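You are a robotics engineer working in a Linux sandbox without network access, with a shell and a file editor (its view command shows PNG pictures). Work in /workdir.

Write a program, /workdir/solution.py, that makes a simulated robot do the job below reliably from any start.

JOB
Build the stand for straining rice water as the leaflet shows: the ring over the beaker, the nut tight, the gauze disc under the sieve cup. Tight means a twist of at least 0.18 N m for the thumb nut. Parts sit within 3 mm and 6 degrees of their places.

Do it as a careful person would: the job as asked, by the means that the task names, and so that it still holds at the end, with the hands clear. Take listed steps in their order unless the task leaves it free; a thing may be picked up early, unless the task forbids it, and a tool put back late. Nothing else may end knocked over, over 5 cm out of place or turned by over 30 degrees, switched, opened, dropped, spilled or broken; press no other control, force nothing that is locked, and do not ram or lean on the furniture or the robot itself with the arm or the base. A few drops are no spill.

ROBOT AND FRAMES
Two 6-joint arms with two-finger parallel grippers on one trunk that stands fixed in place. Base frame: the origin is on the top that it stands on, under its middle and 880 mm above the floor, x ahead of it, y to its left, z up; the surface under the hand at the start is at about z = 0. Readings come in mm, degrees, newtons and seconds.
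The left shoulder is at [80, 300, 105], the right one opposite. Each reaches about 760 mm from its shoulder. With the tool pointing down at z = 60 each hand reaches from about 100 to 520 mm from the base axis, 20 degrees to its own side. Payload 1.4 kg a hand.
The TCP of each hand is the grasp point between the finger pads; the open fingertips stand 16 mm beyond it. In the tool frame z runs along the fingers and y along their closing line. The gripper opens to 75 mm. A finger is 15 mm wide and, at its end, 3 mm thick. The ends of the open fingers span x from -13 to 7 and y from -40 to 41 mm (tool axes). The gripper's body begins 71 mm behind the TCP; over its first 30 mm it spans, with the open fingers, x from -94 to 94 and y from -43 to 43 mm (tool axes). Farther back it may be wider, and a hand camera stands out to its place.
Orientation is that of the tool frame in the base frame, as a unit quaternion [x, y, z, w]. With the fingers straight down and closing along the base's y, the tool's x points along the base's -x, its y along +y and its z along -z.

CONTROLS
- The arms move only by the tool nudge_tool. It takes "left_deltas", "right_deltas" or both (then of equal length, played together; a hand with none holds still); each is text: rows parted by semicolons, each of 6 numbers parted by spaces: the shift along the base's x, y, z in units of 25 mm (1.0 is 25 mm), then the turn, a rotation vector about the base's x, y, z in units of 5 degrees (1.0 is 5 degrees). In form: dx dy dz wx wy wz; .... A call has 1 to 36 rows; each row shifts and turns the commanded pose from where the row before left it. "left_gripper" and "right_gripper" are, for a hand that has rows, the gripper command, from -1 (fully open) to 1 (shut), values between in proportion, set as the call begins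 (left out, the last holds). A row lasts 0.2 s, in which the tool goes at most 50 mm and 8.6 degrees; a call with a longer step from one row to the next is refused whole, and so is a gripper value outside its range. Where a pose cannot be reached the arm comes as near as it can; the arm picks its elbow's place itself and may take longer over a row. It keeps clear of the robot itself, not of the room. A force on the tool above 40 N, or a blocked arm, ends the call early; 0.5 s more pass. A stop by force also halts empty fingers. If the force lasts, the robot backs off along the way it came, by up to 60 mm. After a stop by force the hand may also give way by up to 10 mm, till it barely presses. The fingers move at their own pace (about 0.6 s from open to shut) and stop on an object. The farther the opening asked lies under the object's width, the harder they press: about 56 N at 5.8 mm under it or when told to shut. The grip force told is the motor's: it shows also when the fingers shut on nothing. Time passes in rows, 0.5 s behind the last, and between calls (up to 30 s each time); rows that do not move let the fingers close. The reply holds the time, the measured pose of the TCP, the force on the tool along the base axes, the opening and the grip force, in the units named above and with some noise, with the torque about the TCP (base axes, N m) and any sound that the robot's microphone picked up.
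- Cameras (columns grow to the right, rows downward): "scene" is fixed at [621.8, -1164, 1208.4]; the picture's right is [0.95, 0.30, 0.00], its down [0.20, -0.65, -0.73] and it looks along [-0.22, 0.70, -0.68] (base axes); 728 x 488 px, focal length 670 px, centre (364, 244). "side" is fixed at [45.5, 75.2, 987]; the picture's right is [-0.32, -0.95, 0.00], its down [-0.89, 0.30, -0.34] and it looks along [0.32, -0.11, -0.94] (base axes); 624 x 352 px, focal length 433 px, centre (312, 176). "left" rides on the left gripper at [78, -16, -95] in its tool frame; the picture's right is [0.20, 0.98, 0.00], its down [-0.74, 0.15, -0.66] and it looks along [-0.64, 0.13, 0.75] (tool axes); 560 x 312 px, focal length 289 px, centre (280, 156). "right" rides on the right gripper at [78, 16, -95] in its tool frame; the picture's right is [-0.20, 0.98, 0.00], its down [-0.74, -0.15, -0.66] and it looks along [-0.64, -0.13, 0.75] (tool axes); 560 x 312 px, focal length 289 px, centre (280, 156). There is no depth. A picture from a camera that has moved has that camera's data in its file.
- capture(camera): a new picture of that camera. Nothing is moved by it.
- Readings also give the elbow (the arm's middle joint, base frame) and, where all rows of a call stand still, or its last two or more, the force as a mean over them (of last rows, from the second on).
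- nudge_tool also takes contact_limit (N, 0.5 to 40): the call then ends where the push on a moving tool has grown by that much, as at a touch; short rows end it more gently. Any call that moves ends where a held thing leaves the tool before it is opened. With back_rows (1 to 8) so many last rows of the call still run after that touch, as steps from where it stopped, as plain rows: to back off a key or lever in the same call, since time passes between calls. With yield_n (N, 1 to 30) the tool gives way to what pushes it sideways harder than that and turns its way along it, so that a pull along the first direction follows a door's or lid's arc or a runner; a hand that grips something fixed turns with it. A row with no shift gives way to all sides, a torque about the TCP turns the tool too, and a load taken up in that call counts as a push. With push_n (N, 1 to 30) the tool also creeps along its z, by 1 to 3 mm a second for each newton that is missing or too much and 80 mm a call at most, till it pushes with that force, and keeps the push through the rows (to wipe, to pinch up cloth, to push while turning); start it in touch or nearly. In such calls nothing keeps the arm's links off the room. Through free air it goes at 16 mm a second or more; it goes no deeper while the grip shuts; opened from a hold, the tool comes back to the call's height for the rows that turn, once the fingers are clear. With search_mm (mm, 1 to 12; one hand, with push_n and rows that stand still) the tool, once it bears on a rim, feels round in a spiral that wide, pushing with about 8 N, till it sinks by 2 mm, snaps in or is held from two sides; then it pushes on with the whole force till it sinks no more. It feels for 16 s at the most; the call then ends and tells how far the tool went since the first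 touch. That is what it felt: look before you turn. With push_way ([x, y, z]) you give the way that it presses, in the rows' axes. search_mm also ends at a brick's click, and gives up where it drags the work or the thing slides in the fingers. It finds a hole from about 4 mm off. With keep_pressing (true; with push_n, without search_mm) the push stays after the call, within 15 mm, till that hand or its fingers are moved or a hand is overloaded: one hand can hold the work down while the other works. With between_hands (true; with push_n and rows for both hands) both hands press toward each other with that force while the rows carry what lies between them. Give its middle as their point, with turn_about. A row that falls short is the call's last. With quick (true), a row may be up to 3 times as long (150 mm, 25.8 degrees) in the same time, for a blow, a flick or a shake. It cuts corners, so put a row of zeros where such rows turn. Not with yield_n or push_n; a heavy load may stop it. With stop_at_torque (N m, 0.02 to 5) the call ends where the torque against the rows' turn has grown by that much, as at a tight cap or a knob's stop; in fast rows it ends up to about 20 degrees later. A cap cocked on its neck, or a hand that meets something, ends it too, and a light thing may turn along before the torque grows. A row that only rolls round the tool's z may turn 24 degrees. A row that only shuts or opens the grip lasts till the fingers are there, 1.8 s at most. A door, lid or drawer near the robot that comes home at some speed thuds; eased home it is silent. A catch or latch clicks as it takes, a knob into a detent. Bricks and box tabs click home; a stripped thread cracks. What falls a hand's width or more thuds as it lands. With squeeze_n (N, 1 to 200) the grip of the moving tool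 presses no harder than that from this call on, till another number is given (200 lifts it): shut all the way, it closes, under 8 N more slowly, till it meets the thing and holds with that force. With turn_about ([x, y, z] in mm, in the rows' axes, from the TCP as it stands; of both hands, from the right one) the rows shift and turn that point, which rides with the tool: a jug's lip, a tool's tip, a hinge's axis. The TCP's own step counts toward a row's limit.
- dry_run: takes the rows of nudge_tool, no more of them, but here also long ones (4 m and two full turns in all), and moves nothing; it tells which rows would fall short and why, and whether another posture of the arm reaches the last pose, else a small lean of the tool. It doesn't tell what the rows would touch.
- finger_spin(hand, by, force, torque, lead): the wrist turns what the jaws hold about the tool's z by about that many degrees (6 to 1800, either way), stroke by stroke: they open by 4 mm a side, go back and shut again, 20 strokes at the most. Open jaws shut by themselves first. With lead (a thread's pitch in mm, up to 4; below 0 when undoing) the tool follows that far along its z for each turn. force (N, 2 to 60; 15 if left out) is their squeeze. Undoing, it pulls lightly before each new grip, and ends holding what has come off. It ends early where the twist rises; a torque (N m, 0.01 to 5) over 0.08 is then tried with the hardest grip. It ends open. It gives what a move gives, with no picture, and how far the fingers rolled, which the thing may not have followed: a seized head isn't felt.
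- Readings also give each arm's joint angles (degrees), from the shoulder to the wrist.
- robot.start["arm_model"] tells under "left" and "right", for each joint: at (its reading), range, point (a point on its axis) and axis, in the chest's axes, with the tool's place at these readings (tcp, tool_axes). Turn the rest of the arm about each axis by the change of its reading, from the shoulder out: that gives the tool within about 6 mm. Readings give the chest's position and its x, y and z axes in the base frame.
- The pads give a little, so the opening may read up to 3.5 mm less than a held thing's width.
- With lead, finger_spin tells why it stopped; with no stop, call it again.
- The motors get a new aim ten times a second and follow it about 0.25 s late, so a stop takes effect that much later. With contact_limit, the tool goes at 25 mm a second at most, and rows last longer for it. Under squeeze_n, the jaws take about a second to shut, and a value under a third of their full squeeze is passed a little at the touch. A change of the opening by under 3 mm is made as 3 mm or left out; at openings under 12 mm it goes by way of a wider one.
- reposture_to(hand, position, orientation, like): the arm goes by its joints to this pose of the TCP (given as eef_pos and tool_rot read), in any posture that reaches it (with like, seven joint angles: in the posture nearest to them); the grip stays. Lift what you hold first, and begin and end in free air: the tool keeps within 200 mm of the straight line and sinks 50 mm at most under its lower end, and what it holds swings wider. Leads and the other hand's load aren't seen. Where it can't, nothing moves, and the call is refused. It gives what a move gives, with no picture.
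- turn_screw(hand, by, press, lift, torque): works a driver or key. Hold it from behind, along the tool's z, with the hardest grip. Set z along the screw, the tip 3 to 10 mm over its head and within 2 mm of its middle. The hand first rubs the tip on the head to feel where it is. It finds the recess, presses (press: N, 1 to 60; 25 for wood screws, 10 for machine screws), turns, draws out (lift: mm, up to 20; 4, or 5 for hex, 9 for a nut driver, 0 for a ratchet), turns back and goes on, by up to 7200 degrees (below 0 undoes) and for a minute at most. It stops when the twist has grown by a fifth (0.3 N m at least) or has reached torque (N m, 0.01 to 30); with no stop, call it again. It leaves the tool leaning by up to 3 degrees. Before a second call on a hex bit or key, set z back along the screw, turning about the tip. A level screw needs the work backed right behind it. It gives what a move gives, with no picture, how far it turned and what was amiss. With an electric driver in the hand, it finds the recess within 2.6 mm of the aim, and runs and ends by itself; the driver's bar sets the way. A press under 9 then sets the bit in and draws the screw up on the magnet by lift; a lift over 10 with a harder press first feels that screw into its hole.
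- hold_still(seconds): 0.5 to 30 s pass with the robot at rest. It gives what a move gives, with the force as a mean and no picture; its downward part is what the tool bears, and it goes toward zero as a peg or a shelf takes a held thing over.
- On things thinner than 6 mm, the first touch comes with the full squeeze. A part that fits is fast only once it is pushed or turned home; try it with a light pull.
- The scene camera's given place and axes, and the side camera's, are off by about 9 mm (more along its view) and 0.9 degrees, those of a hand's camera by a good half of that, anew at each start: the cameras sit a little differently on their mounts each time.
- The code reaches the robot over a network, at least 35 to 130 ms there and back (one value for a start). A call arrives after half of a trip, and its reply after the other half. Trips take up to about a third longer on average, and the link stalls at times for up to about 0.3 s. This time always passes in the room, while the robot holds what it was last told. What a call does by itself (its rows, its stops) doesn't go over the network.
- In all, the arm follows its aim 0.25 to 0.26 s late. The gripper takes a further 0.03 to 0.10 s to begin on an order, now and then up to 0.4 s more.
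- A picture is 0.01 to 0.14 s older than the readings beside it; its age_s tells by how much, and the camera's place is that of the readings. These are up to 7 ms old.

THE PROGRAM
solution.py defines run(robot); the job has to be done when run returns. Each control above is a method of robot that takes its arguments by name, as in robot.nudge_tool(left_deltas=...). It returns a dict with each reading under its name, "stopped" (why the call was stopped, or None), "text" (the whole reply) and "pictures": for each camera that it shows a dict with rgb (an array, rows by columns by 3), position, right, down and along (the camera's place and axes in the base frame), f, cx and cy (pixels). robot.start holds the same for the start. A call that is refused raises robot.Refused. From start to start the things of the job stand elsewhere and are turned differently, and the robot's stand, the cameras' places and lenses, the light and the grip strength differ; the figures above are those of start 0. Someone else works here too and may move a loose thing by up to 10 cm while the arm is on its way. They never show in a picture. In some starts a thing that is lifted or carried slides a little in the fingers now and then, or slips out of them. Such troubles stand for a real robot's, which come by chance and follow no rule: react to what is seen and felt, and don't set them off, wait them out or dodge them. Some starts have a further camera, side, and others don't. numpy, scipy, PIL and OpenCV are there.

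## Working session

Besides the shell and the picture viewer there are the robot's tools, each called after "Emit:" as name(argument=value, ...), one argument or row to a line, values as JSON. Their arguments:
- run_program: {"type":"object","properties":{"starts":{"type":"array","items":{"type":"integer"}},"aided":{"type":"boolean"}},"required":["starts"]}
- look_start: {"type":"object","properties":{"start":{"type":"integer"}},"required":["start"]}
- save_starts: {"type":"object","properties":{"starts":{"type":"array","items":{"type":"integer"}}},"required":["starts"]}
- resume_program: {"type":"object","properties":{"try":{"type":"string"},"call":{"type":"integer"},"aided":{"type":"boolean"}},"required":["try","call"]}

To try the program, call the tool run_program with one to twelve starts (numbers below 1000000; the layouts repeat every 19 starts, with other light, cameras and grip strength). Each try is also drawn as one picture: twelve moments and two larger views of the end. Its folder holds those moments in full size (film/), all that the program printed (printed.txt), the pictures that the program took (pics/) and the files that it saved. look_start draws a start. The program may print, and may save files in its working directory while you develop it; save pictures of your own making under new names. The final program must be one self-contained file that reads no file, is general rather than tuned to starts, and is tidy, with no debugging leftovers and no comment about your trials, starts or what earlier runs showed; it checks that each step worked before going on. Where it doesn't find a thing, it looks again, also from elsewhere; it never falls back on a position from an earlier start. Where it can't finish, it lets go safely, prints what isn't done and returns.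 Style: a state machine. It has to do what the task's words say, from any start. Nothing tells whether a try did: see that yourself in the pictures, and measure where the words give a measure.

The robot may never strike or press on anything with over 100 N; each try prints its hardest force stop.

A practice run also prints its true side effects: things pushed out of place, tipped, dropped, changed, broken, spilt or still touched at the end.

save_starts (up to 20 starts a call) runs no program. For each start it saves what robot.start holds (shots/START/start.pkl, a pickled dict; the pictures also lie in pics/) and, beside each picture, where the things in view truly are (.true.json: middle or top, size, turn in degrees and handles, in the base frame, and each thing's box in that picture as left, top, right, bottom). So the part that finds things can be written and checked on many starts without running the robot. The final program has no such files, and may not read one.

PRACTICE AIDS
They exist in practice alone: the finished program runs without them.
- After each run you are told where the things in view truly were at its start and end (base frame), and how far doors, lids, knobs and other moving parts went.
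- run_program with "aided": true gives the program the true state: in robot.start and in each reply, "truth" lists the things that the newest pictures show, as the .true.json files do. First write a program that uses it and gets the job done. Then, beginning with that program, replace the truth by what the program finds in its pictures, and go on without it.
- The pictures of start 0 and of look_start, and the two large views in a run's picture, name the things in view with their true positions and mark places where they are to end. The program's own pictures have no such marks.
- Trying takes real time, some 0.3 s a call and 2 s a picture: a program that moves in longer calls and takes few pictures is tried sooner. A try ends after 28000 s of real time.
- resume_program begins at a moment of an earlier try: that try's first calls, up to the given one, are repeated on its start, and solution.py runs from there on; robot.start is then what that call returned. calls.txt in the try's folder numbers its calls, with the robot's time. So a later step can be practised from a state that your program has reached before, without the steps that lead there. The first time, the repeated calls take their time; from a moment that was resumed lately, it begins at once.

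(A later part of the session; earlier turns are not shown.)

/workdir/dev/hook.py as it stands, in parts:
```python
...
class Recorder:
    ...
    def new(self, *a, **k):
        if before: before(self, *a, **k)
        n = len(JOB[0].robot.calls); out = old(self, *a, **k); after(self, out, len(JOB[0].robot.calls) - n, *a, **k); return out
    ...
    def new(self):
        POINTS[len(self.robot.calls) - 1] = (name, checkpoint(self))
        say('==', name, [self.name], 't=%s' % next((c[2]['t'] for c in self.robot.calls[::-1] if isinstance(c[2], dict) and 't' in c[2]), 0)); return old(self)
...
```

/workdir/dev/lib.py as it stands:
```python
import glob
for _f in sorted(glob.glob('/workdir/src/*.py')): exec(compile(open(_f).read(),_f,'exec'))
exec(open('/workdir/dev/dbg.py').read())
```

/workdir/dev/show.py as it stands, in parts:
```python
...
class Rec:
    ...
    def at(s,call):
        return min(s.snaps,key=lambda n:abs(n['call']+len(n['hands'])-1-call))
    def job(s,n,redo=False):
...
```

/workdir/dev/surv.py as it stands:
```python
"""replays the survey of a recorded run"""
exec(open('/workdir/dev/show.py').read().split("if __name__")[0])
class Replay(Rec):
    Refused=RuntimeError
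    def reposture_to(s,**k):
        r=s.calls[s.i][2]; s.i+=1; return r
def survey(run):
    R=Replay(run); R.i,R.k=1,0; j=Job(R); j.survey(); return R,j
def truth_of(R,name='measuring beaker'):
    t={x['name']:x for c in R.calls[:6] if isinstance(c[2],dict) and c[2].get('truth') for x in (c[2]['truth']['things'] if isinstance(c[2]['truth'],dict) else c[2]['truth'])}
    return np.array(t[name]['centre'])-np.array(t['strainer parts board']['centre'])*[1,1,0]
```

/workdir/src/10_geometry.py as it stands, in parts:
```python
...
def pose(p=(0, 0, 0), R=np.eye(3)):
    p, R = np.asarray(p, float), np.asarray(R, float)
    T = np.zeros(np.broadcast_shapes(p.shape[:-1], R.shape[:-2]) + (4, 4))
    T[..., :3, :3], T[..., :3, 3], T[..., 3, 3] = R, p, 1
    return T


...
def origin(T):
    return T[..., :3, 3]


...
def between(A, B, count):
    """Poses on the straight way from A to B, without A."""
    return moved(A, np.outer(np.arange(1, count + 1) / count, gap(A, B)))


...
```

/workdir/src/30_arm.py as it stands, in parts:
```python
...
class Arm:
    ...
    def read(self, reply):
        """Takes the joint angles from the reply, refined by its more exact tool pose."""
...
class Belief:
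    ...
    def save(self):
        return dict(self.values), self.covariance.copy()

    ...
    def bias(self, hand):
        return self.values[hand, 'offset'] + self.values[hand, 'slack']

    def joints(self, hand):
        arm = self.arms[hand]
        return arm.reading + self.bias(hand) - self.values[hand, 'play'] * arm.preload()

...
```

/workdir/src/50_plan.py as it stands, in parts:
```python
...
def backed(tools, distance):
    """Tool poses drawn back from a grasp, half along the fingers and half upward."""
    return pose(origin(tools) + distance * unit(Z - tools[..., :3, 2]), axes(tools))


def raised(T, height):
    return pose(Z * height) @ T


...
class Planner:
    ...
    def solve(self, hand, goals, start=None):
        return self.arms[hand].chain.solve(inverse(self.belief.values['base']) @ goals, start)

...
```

Emit:
run_program(
  starts=[2,4,18,16],
  aided=true,
)

```text
start 2: the program ran to its end; ended at 1107 s after 629 calls; force stops 0; side effects: none; picture: runs/023_start2/film.png
truly, at the start (base frame, mm): square post middle [453.0, -15.0, 91.0], turned -90.0 degrees; measuring beaker middle [242.0, 79.0, 55.0], turned 61.0 degrees; ring arm middle [235.0, -55.0, 30.0], turned -90.0 degrees; filter cone middle [440.0, 100.0, 60.0], turned -90.0 degrees; gauze disc middle [332.0, 100.0, 21.0], turned -90.0 degrees; sieve cup middle [365.0, -207.0, 29.0], turned 0.0 degrees; sieve lid middle [212.0, -202.0, 28.0], turned 7.0 degrees; thumb nut middle [480.0, -155.0, 20.0], turned 62.0 degrees; saucepan middle [303.0, -371.0, 42.0], turned -175.0 degrees; kitchen scale middle [240.0, 265.0, 9.0], turned -88.0 degrees; kitchen scale tare button middle [156.0, 207.0, 19.0], slid to -0.0 (shut 0.0, open 2.0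); stand foot middle [355.0, -55.0, 40.0], turned -90.0 degrees; strainer parts board middle [335.0, -55.0, 35.0], turned -90.0 degrees; strainer leaflet middle [616.0, -80.0, 133.0], turned -91.0 degrees; funnel middle [565.0, -600.0, 41.0], turned -50.0 degrees; steel bowl middle [275.0, -615.0, 26.0], turned -90.0 degrees
truly, at the end (base frame, mm): square post middle [356.0, -10.0, 105.0], turned -90.0 degrees; measuring beaker middle [356.0, -83.0, 69.0], turned 55.0 degrees; ring arm middle [356.0, -60.0, 162.0], turned -90.0 degrees; filter cone middle [356.0, -84.0, 152.0], turned -107.0 degrees; gauze disc middle [356.0, -84.0, 174.0], turned -90.0 degrees; sieve cup middle [357.0, -107.0, 203.0], turned -90.0 degrees; sieve lid middle [358.0, -85.0, 229.0], turned 9.0 degrees; thumb nut middle [356.0, -11.0, 181.0], turned 72.0 degrees; kitchen scale middle [240.0, 265.0, 9.0], turned -88.0 degrees; saucepan middle [303.0, -371.0, 42.0], turned -175.0 degrees; kitchen scale tare button middle [156.0, 207.0, 19.0], slid to -0.0 (shut 0.0, open 2.0); stand foot middle [355.0, -55.0, 40.0], turned -90.0 degrees; strainer parts board middle [335.0, -55.0, 35.0], turned -90.0 degrees; steel bowl middle [275.0, -615.0, 26.0], turned -90.0 degrees; top drawer unit drawer middle [102.0, -575.0, -125.0], slid to 0.0 (shut 0.0, open 475.0)
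truly, parts that move: kitchen scale tare button slides from 0 (shut) to 2 (open) mm: -0 at the start, -0 to -0 on the way, -0 at the end; top drawer unit drawer slides from 0 (shut) to 475 (open) mm: 0 at the start, 0 to 0 on the way, 0 at the end
The stand is built.
calls 630 pictures 121 cpu 125

start 4: the program ran to its end; ended at 343 s after 204 calls; force stops 0; side effects: none; picture: runs/023_start4/film.png
truly, at the start (base frame, mm): square post middle [503.0, 35.0, 91.0], turned -90.0 degrees; measuring beaker middle [155.0, 100.0, 27.0], turned 101.0 degrees; ring arm middle [285.0, -5.0, 30.0], turned -90.0 degrees; filter cone middle [490.0, 150.0, 60.0], turned -90.0 degrees; gauze disc middle [382.0, 150.0, 21.0], turned -90.0 degrees; sieve cup middle [415.0, -157.0, 29.0], turned 0.0 degrees; sieve lid middle [269.0, -151.0, 28.0], turned -54.0 degrees; thumb nut middle [533.0, -104.0, 20.0], turned -168.0 degrees; saucepan middle [353.0, -321.0, 42.0], turned -175.0 degrees; kitchen scale middle [290.0, 315.0, 9.0], turned -88.0 degrees; kitchen scale tare button middle [206.0, 257.0, 19.0], slid to -0.0 (shut 0.0, open 2.0); plastic jar middle [455.0, 488.0, 309.0], turned -90.0 degrees; steel bowl middle [325.0, -565.0, 26.0], turned -90.0 degrees; stand foot middle [405.0, -5.0, 40.0], turned -90.0 degrees; strainer parts board middle [385.0, -5.0, 35.0], turned -90.0 degrees; jar lid middle [455.0, 488.0, 372.0], turned -90.0 degrees
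truly, at the end (base frame, mm): square post middle [405.0, 40.0, 105.0], turned -90.0 degrees; measuring beaker middle [404.0, -33.0, 69.0], turned -30.0 degrees; ring arm middle [405.0, -10.0, 162.0], turned -90.0 degrees; filter cone middle [490.0, 150.0, 60.0], turned -90.0 degrees; gauze disc middle [382.0, 150.0, 21.0], turned -90.0 degrees; sieve cup middle [415.0, -157.0, 29.0], turned 0.0 degrees; sieve lid middle [269.0, -151.0, 28.0], turned -54.0 degrees; thumb nut middle [531.0, -105.0, 20.0], turned -165.0 degrees; strainer leaflet middle [669.0, -21.0, 133.0], turned -91.0 degrees; stand foot middle [405.0, -5.0, 40.0], turned -90.0 degrees; strainer parts board middle [385.0, -5.0, 35.0], turned -90.0 degrees; saucepan middle [353.0, -321.0, 42.0], turned -175.0 degrees; steel bowl middle [325.0, -565.0, 26.0], turned -90.0 degrees
truly, parts that move: kitchen scale tare button slides from 0 (shut) to 2 (open) mm: -0 at the start, -0 to -0 on the way, -0 at the end
nut: out of the left arm's reach
nut: out of the left arm's reach
nut: out of the left arm's reach
nut: out of the left arm's reach
nut: out of the left arm's reach
nut: out of the left arm's reach
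nut: out of the left arm's reach
nut: out of the left arm's reach
nut: out of the left arm's reach
nut: out of the left arm's reach
nut: out of the left arm's reach
nut: out of the left arm's reach
Not done: nut, cone, disc, cup, lid
calls 205 pictures 56 cpu 73

start 18: the program ran to its end; ended at 313 s after 200 calls; force stops 0; side effects: none; picture: runs/023_start18/film.png
truly, at the start (base frame, mm): square post middle [503.0, -15.0, 91.0], turned -90.0 degrees; measuring beaker middle [252.0, 114.0, 55.0], turned -30.0 degrees; ring arm middle [285.0, -55.0, 30.0], turned -90.0 degrees; filter cone middle [490.0, 100.0, 60.0], turned -90.0 degrees; gauze disc middle [368.0, 113.0, 21.0], turned -155.0 degrees; sieve cup middle [415.0, -207.0, 29.0], turned 0.0 degrees; sieve lid middle [276.0, -214.0, 28.0], turned -178.0 degrees; thumb nut middle [546.0, -66.0, 14.0], turned 106.0 degrees; saucepan middle [353.0, -371.0, 42.0], turned -175.0 degrees; kitchen scale middle [290.0, 265.0, 9.0], turned -88.0 degrees; kitchen scale tare button middle [206.0, 207.0, 19.0], slid to -0.0 (shut 0.0, open 2.0); plastic jar middle [455.0, 438.0, 309.0], turned -90.0 degrees; stand foot middle [405.0, -55.0, 40.0], turned -90.0 degrees; strainer parts board middle [385.0, -55.0, 35.0], turned -90.0 degrees; jar lid middle [455.0, 438.0, 372.0], turned -90.0 degrees; steel bowl middle [325.0, -615.0, 26.0], turned -90.0 degrees
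truly, at the end (base frame, mm): square post middle [405.0, -10.0, 105.0], turned -90.0 degrees; measuring beaker middle [404.0, -83.0, 69.0], turned -25.0 degrees; ring arm middle [405.0, -60.0, 162.0], turned -90.0 degrees; filter cone middle [490.0, 100.0, 60.0], turned -90.0 degrees; gauze disc middle [368.0, 113.0, 21.0], turned -155.0 degrees; sieve cup middle [415.0, -207.0, 29.0], turned 0.0 degrees; sieve lid middle [276.0, -214.0, 28.0], turned -178.0 degrees; thumb nut middle [512.0, -108.0, 23.0], turned 160.0 degrees; kitchen scale middle [290.0, 265.0, 9.0], turned -88.0 degrees; kitchen scale tare button middle [206.0, 207.0, 19.0], slid to -0.0 (shut 0.0, open 2.0); saucepan middle [353.0, -371.0, 42.0], turned -175.0 degrees; plastic jar middle [455.0, 438.0, 309.0], turned -90.0 degrees; jar lid middle [455.0, 438.0, 372.0], turned -90.0 degrees; strainer parts board middle [385.0, -55.0, 35.0], turned -90.0 degrees; stand foot middle [405.0, -55.0, 40.0], turned -90.0 degrees; steel bowl middle [325.0, -615.0, 26.0], turned -90.0 degrees
truly, parts that move: kitchen scale tare button slides from 0 (shut) to 2 (open) mm: -0 at the start, -0 to -0 on the way, -0 at the end; top drawer unit drawer slides from 0 (shut) to 475 (open) mm: 0 at the start, 0 to 0 on the way, 0 at the end
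nut: stopped in row 14 (right hand): the held thing left the tool; the commanded pose is now the measured one
nut: out of the right arm's reach
nut: out of the right arm's reach
nut: out of the right arm's reach
nut: out of the right arm's reach
nut: out of the right arm's reach
nut: out of the right arm's reach
nut: no way to grip and place it
nut: no way to grip and place it
nut: no way to grip and place it
nut: no way to grip and place it
nut: no way to grip and place it
nut: no way to grip and place it
nut: no way to grip and place it
Not done: nut, cone, disc, cup, lid
calls 201 pictures 49 cpu 69

start 16: the program ran to its end; ended at 984 s after 596 calls; force stops 0; side effects: none; picture: runs/023_start16/film.png
truly, at the start (base frame, mm): square post middle [503.0, 35.0, 91.0], turned -90.0 degrees; measuring beaker middle [246.0, 172.0, 55.0], turned 112.0 degrees; ring arm middle [285.0, -5.0, 30.0], turned -90.0 degrees; filter cone middle [490.0, 150.0, 60.0], turned -90.0 degrees; gauze disc middle [367.0, 195.0, 21.0], turned 116.0 degrees; sieve cup middle [415.0, -157.0, 29.0], turned 0.0 degrees; sieve lid middle [255.0, -146.0, 28.0], turned -45.0 degrees; thumb nut middle [484.0, -7.0, 20.0], turned 75.0 degrees; saucepan middle [353.0, -321.0, 42.0], turned -175.0 degrees; kitchen scale middle [290.0, 315.0, 9.0], turned -88.0 degrees; kitchen scale tare button middle [206.0, 257.0, 19.0], slid to -0.0 (shut 0.0, open 2.0); plastic jar middle [455.0, 488.0, 309.0], turned -90.0 degrees; steel bowl middle [325.0, -565.0, 26.0], turned -90.0 degrees; stand foot middle [405.0, -5.0, 40.0], turned -90.0 degrees; strainer parts board middle [385.0, -5.0, 35.0], turned -90.0 degrees; strainer leaflet middle [656.0, -60.0, 133.0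], turned -91.0 degrees
truly, at the end (base frame, mm): square post middle [405.0, 41.0, 105.0], turned -90.0 degrees; measuring beaker middle [404.0, -33.0, 69.0], turned 116.0 degrees; ring arm middle [405.0, -9.0, 162.0], turned -91.0 degrees; filter cone middle [405.0, -34.0, 152.0], turned -115.0 degrees; gauze disc middle [406.0, -35.0, 174.0], turned 153.0 degrees; sieve cup middle [289.0, 138.0, 29.0], turned 128.0 degrees; sieve lid middle [255.0, -146.0, 28.0], turned -45.0 degrees; thumb nut middle [405.0, 40.0, 181.0], turned 63.0 degrees; stand foot middle [405.0, -5.0, 40.0], turned -90.0 degrees; strainer parts board middle [385.0, -5.0, 35.0], turned -90.0 degrees; kitchen scale tare button middle [206.0, 257.0, 19.0], slid to -0.0 (shut 0.0, open 2.0); kitchen scale middle [290.0, 315.0, 9.0], turned -88.0 degrees; plastic jar middle [455.0, 488.0, 309.0], turned -90.0 degrees; strainer leaflet middle [656.0, -60.0, 133.0], turned -91.0 degrees; saucepan middle [353.0, -321.0, 42.0], turned -175.0 degrees
truly, parts that move: kitchen scale tare button slides from 0 (shut) to 2 (open) mm: -0 at the start, -0 to -0 on the way, -0 at the end
cup: out of the right arm's reach
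cup: out of the right arm's reach
cup: out of the right arm's reach
cup: out of the right arm's reach
cup: out of the right arm's reach
cup: out of the right arm's reach
cup: out of the right arm's reach
cup: out of the right arm's reach
cup: out of the right arm's reach
cup: out of the right arm's reach
cup: out of the right arm's reach
cup: out of the right arm's reach
Not done: cup, lid
calls 597 pictures 101 cpu 100
```

```bash
cd /workdir; ./S 023 | grep -v "^#" | cut -c1-330; ./L 023_start4 176 190 170 | head -16; echo; ./L 023_start16 570 582 170 | head -14
```

```text
   50 post[0.3 0.1 0.2 0.9]; 71 SET_DOWN; 122 beaker[1 0.6 0.2 0]; 170 ring[0.2 0.1 1.4 0.7]; 458 nut[0.1 0.7 0.1 0]; 505 cone[0.6 0 0.1 0]; 551 disc[0.6 0.8 0.5 0]; 572 SET_DOWN; 579 RECOVER; 581 RECOVER; 583 RECOVER; 584 RECOVER; 585 RECOVER; 586 RECOVER; 587 RECOVER; 588 RECOVER; 589 RECOVER; 590 RECOVER; 591 RECOVER; 592 ABA
   49 post[0.2 0 0.2 1.2]; 76 STOPPED stopped in row 14 (right hand): the held thing left the tool; the commanded pose is now the measured one; 77 RECOVER; 78 RECOVER; 79 RECOVER; 80 RECOVER; 81 RECOVER; 82 RECOVER; 83 RECOVER; 125 beaker[0.8 0.3 0.1 0]; 178 ring[0.5 0.2 1.4 0.4]; 182 SEEK; 185 RECOVER; 185 SEEK; 188 RECOVER; 18
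   4 SEEK; 57 post[0.3 0.4 0.1 0.4]; 102 beaker[0.9 0.4 0.3 0]; 153 ring[0.2 0.2 0.9 0.3]; 385 nut[0.4 0.4 0.3 0]; 431 cone[0.8 0.1 0.3 0]; 481 disc[0.7 0.4 0.9 0]; 504 SET_DOWN; 554 cup[0.3 0.3 0.5 0.6]; 615 lid[1.2 0.4 0 0]
   4 SEEK; 45 post[0.2 0 0.1 0.2]; 64 SET_DOWN; 121 beaker[0.8 0.5 0.2 0]; 167 ring[0.2 0.1 1.3 0.8]; 188 RECOVER; 189 RECOVER; 190 RECOVER; 191 RECOVER; 192 RECOVER; 193 RECOVER; 194 RECOVER; 195 RECOVER; 196 RECOVER; 197 RECOVER; 198 RECOVER; 199 ABANDON; 200 STOPPED stopped in row 4 (left hand): the force on the tool changed 
177 jaws l (48,) 47.7
179 line l off [2.7 -0.4 1.5 -0.3 -0.6 0] F [-4.3 3.7 -1.3] w 47.7
180 trim True 1 [-0.9 0.4 1.3 -0.2 0.4 -0.2]
181 look l nut True at [149.3 -99.3 11.6 0.5 0.6 4.2] TRUE [148 -99 20] t0 y-168.0 err [1.4 -0.4 -0.4] t1 | fix=0.51 nut=0.50(1.7)
182 line l off [4.8 -2.8 1.9 -0.7 -1.2 0.1] F [-3.2 3.3 -0.7] w 47.7
186 trim True 4 [-0.6 1.1 1.6 0.3 0.1 -0.1]
188 jaws l (0, 30) 26.3
188 == lift ['nut'] t=334.9
188 == recover ['nut'] t=334.9
189 look l nut True misfit [127.9 -146.3 -162.2 -0.1 1.3 -11.8] slip [-2 -0.9 3.5 0.5 0.3 -0.5] TRUE [147 -100 20] t0 y-165.0 err [2.4 -1.4 -1.3] t2 | fix=0.47 nut=0.43(1
189 == lift ['nut'] t=334.9
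189 == recover ['nut'] t=334.9
190 look l nut True misfit [128.3 -147.1 -162.4 -0.5 1.4 -11.9] slip [-2.5 -0.8 4.1 0.7 0.1 -0.6] TRUE [147 -100 20] t0 y-165.0 err [2.9 -2.1 -1.5] t2 | fix=0.47 nut=0.43
190 == lift ['nut'] t=334.9
190 == recover ['nut'] t=334.9

572 == set_down ['cup'] t=961.0
573 look r cup True misfit [2.5 4.5 28.2 9.3 -2.7 0.5] slip [-4.8 0.1 1.4 -0.4 -9.9 -0.5] TRUE [-92 149 59] t10 y128.0 err [-1.7 -32.8 -5.4] t10 | fix=0.66 cup=0.20(0.6) 
575 line r off [0 -1.7 -0.9 -0.6 0.3 -0.1] F [-1.8 -3.8 -0.9] w 3.4
575 trim True 0 [-0.1 -2 -0.8 -0.6 0.3 -0.1]
577 dip/press ((10.164917849223976), 1) [-3.4 -5.6 1.6 -1.7 1 0]
577 == release ['cup'] t=966.9
579 jaws r (26,) 26.3
579 == recover ['cup'] t=969.1
581 jaws r (26,) 26.3
581 == recover ['cup'] t=970.8
```

```bash
cd /workdir && ./L 023_start18 0 200 170 | grep "plan\|DONE\|search nut" | head -14 | cut -c1-130; ./L 023_start18 150 182 190 | grep -v "trim\|route" | head -24
```

```text
 4 search nut True [153.4 -11.1 16.6 -1.4 106.9 1.7] TRUE [161 -11 14] t90 y106.0 err [0 0.2 0.3] t107 | nut=0.42(1.4) nut=0.51(1.
 4 plan right pitch 35 bearing 0 > 0 
 23 plan right pitch 36 bearing -1 > 0 
 49 DONE post [0.2 0 0.2 1.2] TRUE [20 46 105] t0 y-90.0 err [-0.2 -0.1 0] t0
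 53 plan right pitch 125 bearing -8 > 30 STOP [-86.9 106 25.8 -23.5 87.8 23.5]
 56 search nut True [153.2 -13 13.9 -11.2 89.5 11.2] TRUE [161 -11 14] t90 y106.0 err [0 0 0] t90 | nut=0.37(1.2) nut=0.34(1.1) nu
 74 plan right pitch 124 bearing -7 > 29 STOP [-86.9 106 25.8 -23.5 87.8 23.5]
 87 plan right pitch 35 bearing 59 > 60 
100 plan right pitch 35 bearing 59 > 60 
125 DONE beaker [0.8 0.3 0.1 0] TRUE [19 -28 69] t0 y-25.0 err [0.2 -0.1 -0.2] t0
129 plan left pitch 40 bearing 0 > -1 
142 plan left pitch 40 bearing 0 > 0 
178 DONE ring [0.5 0.2 1.4 0.4] TRUE [20 -5 162] t2 y-90.0 err [0.9 0.5 -0.7] t2
185 search nut True [109.4 -45.9 25.8 1.2 90 -1.2] TRUE [127 -53 23] t25 y160.0 err [-9.6 6.9 2.8] t90 | nut=0.24(0.8) nut=0.00(0.
150 line l off [-1.4 1 -5.7 0.8 0.9 -0.1] F [1.7 -3.4 2.3] w 27.0
152 look rl ring True misfit [-2.6 1.2 33.9 0.9 0.8 -0.3] slip [0 0 0.1 0.1 0.1 0.2] TRUE [17 -3 197] t1 y-90.0 err [0.9 0.9 -0.8] t1 | fix=0.47 fix=0.50 ring=0.51(1.7)
153 line l off [-1.5 -0.1 -4.6 0.8 0.8 -0.1] F [2 -4.1 1.7] w 27.0
160 look rl ring True misfit [-0.9 1.6 24.6 0.3 -0.1 0.6] slip [0 0 0.1 0.1 0.1 0.1] TRUE [20 -2 188] t0 y-89.0 err [0.4 0.4 -0.7] t0 | fix=0.48 fix=0.56 ring=0.50(1.7)
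165 look rl ring True misfit [-0.8 0.5 24.4 -0.5 0 1.8] slip [0 0 0.1 0.1 0.1 0.1] TRUE [21 -3 188] t1 y-88.0 err [0.5 0.5 -0.1] t1 | fix=0.47 fix=0.57 ring=0.50(1.7)
165 == insert ['ring'] t=258.7
167 dip/press ((9.420139440215706), 6) [0 -1 15.7 0.4 0.6 1.7]
168 line l off [0.2 -0.4 -1.5 -0.1 0.2 -0.1] F [2 -3.7 1.4] w 27.0
170 dip/press (6,) [-0.3 -0.4 0 -0.1 0.1 -0.3]
172 look rl ring True misfit [-0.5 0.1 -0.1 0 -0.1 -0.4] slip [0 0 0.1 0.1 0.1 0.1] TRUE [20 -3 163] t0 y-90.0 err [0.6 -0.1 -0.1] t0 | fix=0.48 fix=0.59 ring=0.50(1.7)
172 == release ['ring'] t=265.1
173 jaws l (48,) 47.9
174 line l off [1.9 -0.2 2.8 -0.3 -0.4 0.2] F [-1.2 3.3 -2.6] w 47.9
176 jaws l (75,) 74.9
176 == check ['ring'] t=270.4
178 look rl ring True at [20.8 45.2 152.8 1.7 0 0.1] TRUE [20 -5 162] t2 y-90.0 err [0.9 0.5 -0.7] t2 | fix=0.48 fix=0.53 ring=0.50(1.7)
178 DONE ring [0.5 0.2 1.4 0.4] TRUE [20 -5 162] t2 y-90.0 err [0.9 0.5 -0.7] t2
178 == advance ['ring'] t=270.4
182 == choose ['ring'] t=281.5
182 == seek ['nut'] t=281.5
```

```bash
cd /workdir && cat > /tmp/t4.py <<'E'
exec(open('/workdir/dev/surv.py').read())
np.set_printoptions(precision=1,suppress=True,linewidth=200)
for run,call,h,f in (('023_start4',190,'left',lambda T:raised(T,25)),('023_start16',583,'right',lambda T:backed(T,35)),('023_start18',78,'right',lambda T:backed(T,35))):
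    R=Rec(run); n=R.at(call); j=R.job(n); j.mover.read(R.calls[call][2]); T=j.belief.pose(h); q=j.belief.joints(h)
    print(run,origin(T),'joints',q,'bias',j.belief.bias(h))
    print(j.planner.solve(h,between(T,f(T),3),q))
c=j.arms['left'].chain; print(c.low,c.high)
E
python3 /tmp/t4.py; ./L 023_start4 167 176 150 | grep "plan\|route"; ./L 023_start16 551 573 190 | grep "plan\|look\|search\|jaws";  ./L 023_start18 56 77 190 | grep "look\|jaws\|route\|line"
```

```text
167 route l 3 to [-140 297 197] [-2 -27 107 81 83 -21]
169 route r 2 to [-157 -302 198] [-2 -27 107 81 83 -21]
171 plan left pitch 35 bearing -57 > -44 
171 route l 4 to [138 -83 70] [37 59 32 55 80 -15]
551 look rl disc True at [18.2 -29 165.5 0.3 -0.9 45] TRUE [18 -29 174] t1 y163.0 err [0.1 -0.1 0.5] t1 | fix=0.51 fix=0.49 disc=0.61(2.0)
555 plan right pitch 20 bearing -60 > 75 STOP [-80 130 12 0 0 -135]
558 look r cup True at [8 -152.4 12 -0.6 0.2 89.9] TRUE [30 -152 29] t0 y0.0 err [-22 21.8 -0.2] t1 | fix=0.62 cup=0.52(1.6)
558 search cup True [8.1 -152.6 11.9 -0.8 0.1 94.1] TRUE [30 -152 29] t0 y0.0 err [-23.6 21.6 -0.3] t1 | cup=0.52(1.6) cup=0.15(0.4) cup=0.12(0.4) cup=0.17(0.5) cup=0.12(0.3) cup=0.12(0.4)
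560 jaws r (26,) 26.5
563 look r cup True at [8.1 -152.4 12 -0.8 0.2 89.7] TRUE [30 -152 29] t0 y0.0 err [-21.9 21.9 -0.2] t1 | fix=0.57 cup=0.50(1.5)
567 jaws r (0, 35) 3.4
569 look r cup True misfit [86.9 -286.2 27 0.8 -0.6 -135.1] slip [-1.5 -0.4 0.7 -0.8 0.5 -0.5] TRUE [29 -158 56] t1 y-4.0 err [-22.3 24 -0.1] t1 | fix=0.90 cup=0.51(1.5)
569 plan right pitch 21 bearing -61 > 74 STOP [-80 130 12 0 0 -135]
573 look r cup True misfit [2.5 4.5 28.2 9.3 -2.7 0.5] slip [-4.8 0.1 1.4 -0.4 -9.9 -0.5] TRUE [-92 149 59] t10 y128.0 err [-1.7 -32.8 -5.4] t10 | fix=0.66 cup=0.20(0.6) cup=0.47(1.4)
 56 look r nut True at [154.5 -10.3 15.4 2.8 107.5 -0.9] TRUE [161 -11 14] t90 y106.0 err [1.2 0.5 -1] t108 | fix=0.48 nut=0.34(1.1) nut=0.35(1.2)
 58 jaws r (48,) 47.9
 60 line r off [0.3 -3.9 -7.7 -0.7 0.4 -0.1] F [0.8 0.4 0.7] w 47.9
 69 look r nut True at [155 -10.1 15.5 2.2 107.1 -1.2] TRUE [161 -11 14] t90 y106.0 err [1.6 0.6 -0.9] t107 | fix=0.45 nut=0.34(1.1) nut=0.34(1.1)
 70 line r off [-0.2 0.4 0.3 0.1 0.1 0.1] F [-0.1 -0.1 4.3] w 47.9
 72 jaws r (0, 30) 29.3
 73 line r off [-2.4 -1.6 -11.4 -0.6 1.2 0] F [-5 -1.6 -2.1] w 29.3
 74 look r nut True misfit [238.5 -117.1 3.3 -4.5 17.4 -31.1] slip [-0.1 -0.3 0.2 -0.4 -0.6 -0.7] TRUE [157 -12 27] t91 y101.0 err [2.2 0.7 -0.4] t108 | fix=0.57 nut=0.33(1.1) nut=0.33(1.1) 
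 74 route r 4 to [-84 105 65] [53 13 110 20 92 28]Traceback (most recent call last):
  File "/tmp/t4.py", line 4, in <module>
    R=Rec(run); n=R.at(call); j=R.job(n); j.mover.read(R.calls[call][2]); T=j.belief.pose(h); q=j.belief.joints(h)
                                          ~~~~~~~~~~~~^^^^^^^^^^^^^^^^^^
  File "/workdir/src/60_move.py", line 21, in read
    arm.read(reply)
    ~~~~~~~~^^^^^^^
  File "/workdir/src/30_arm.py", line 77, in read
    self.pose = pose(reply[hand + '_eef_pos'], Rotation.from_quat(reply[hand + '_tool_rot']).as_matrix())
                     ~~~~~^^^^^^^^^^^^^^^^^^^
KeyError: 'left_eef_pos'
```

```bash
cd /workdir && sed -i 's/ j.mover.read(R.calls\[call\]\[2\]);/ j.mover.read(next(c[2] for c in R.calls[call::-1] if isinstance(c[2],dict) and "left_eef_pos" in c[2]));/' /tmp/t4.py && python3 /tmp/t4.py; ./L 023_start16 0 556 130 | grep "search cup"; python3 dev/show.py 023_start16 558 573 && cp v/a.png v/b.png; python3 dev/show.py 023_start18 zoom=nut 56 69 74 185; python3 - <<'E'
from PIL import Image
a,c=Image.open('/workdir/v/a.png'),Image.open('/workdir/v/b.png')
a=a.resize((1400,a.height*1400//a.width))
m=Image.new('RGB',(1400,a.height+c.height)); m.paste(c,(0,0)); m.paste(a,(0,c.height)); m.save('/workdir/v/a.png')
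E
```

```text
023_start4 [144.4 -92.6  32.3] joints [ 37.7  65.7  27.9  54.   80.3 -13.8] bias [-0.8  0.6  0.4  4.7  2.6  1.8]
(array([[ 37.7,  67.7,  22. ,  57.9,  80.3, -13.8],
       [ 37.7,  70.8,  13.7,  62.8,  80.3, -13.7],
       [ 37.7,  70. ,  13.7,  63.2,  80.3, -13.7]]), array([ 20., -99., -99.]))
023_start16 [-49.2 110.2  47.8] joints [ 56.4  62.   26.9  83.3  87.7 -17.1] bias [-0.5 -0.1  0.5  0.8 -0.5 -0.8]
(array([[ 56.4,  67.1,  13.8,  91.2,  87.7, -17.1],
       [ 56.4,  66.6,  12.2,  92.8,  87.7, -17.1],
       [ 56.3,  60.2,  22.9,  88.5,  87.7, -17.2]]), array([ -3.2, -99. , -99. ]))
023_start18 [132.2 -82.7 103.1] joints [14.9 48.7 41.  75.4 85.3 34.1] bias [-0.3  0.3 -0.3 -0.8 -0.   1.7]
(array([[14.8, 49.5, 36.6, 78.9, 85.3, 34.1],
       [14.7, 51.1, 30.9, 83. , 85.3, 34. ],
       [14.7, 54.6, 21.3, 89.1, 85.2, 34. ]]), array([ 9.1,  5. , -1.1]))
[-148.  -88.    2.  -88.    2. -118.] [173. 118. 132.  88. 178. 118.]
 4 search cup True [8.8 -152 11.9 -0.1 0 90.3] TRUE [30 -152 29] t0 y0.0 err [-21.4 22.1 -0.2] t0 | cup=0.55(1.7) cup=0.56(1.7) cuTraceback (most recent call last):
  File "/workdir/dev/show.py", line 43, in <module>
    ims.append(overlay(j,h,zoom,dots='plain' not in A)); labs.append('%s %s %s'%(c,h,n['focus']))
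               ~~~~~~~^^^^^^^^^^^^^^^^^^^^^^^^^^^^^^^^
  File "/workdir/dev/show.py", line 29, in overlay
    v.pose=j.belief.camera(h)[0]; px=v.pixels(place(j.belief.pose(zoom),THINGS[zoom].mesh.corners)); px=np.clip(px,0,v.size)
                                                    ~~~~~~~~~~~~~^^^^^^
  File "/workdir/src/30_arm.py", line 220, in pose
    return self.body(name)[0]
           ~~~~~~~~~^^^^^^
  File "/workdir/src/30_arm.py", line 217, in body
    return self.link(name, self.tool(self.holders[name]) if name in self.holders else None)
           ~~~~~~~~~^^^^^^^^^^^^^^^^^^^^^^^^^^^^^^^^^^^^^^^^^^^^^^^^^^^^^^^^^^^^^^^^^^^^^^^
  File "/workdir/src/30_arm.py", line 196, in link
    T, own = outer @ self.values[name], np.zeros((6, self.size))
                     ~~~~~~~~~~~^^^^^^
KeyError: 'nut'
```

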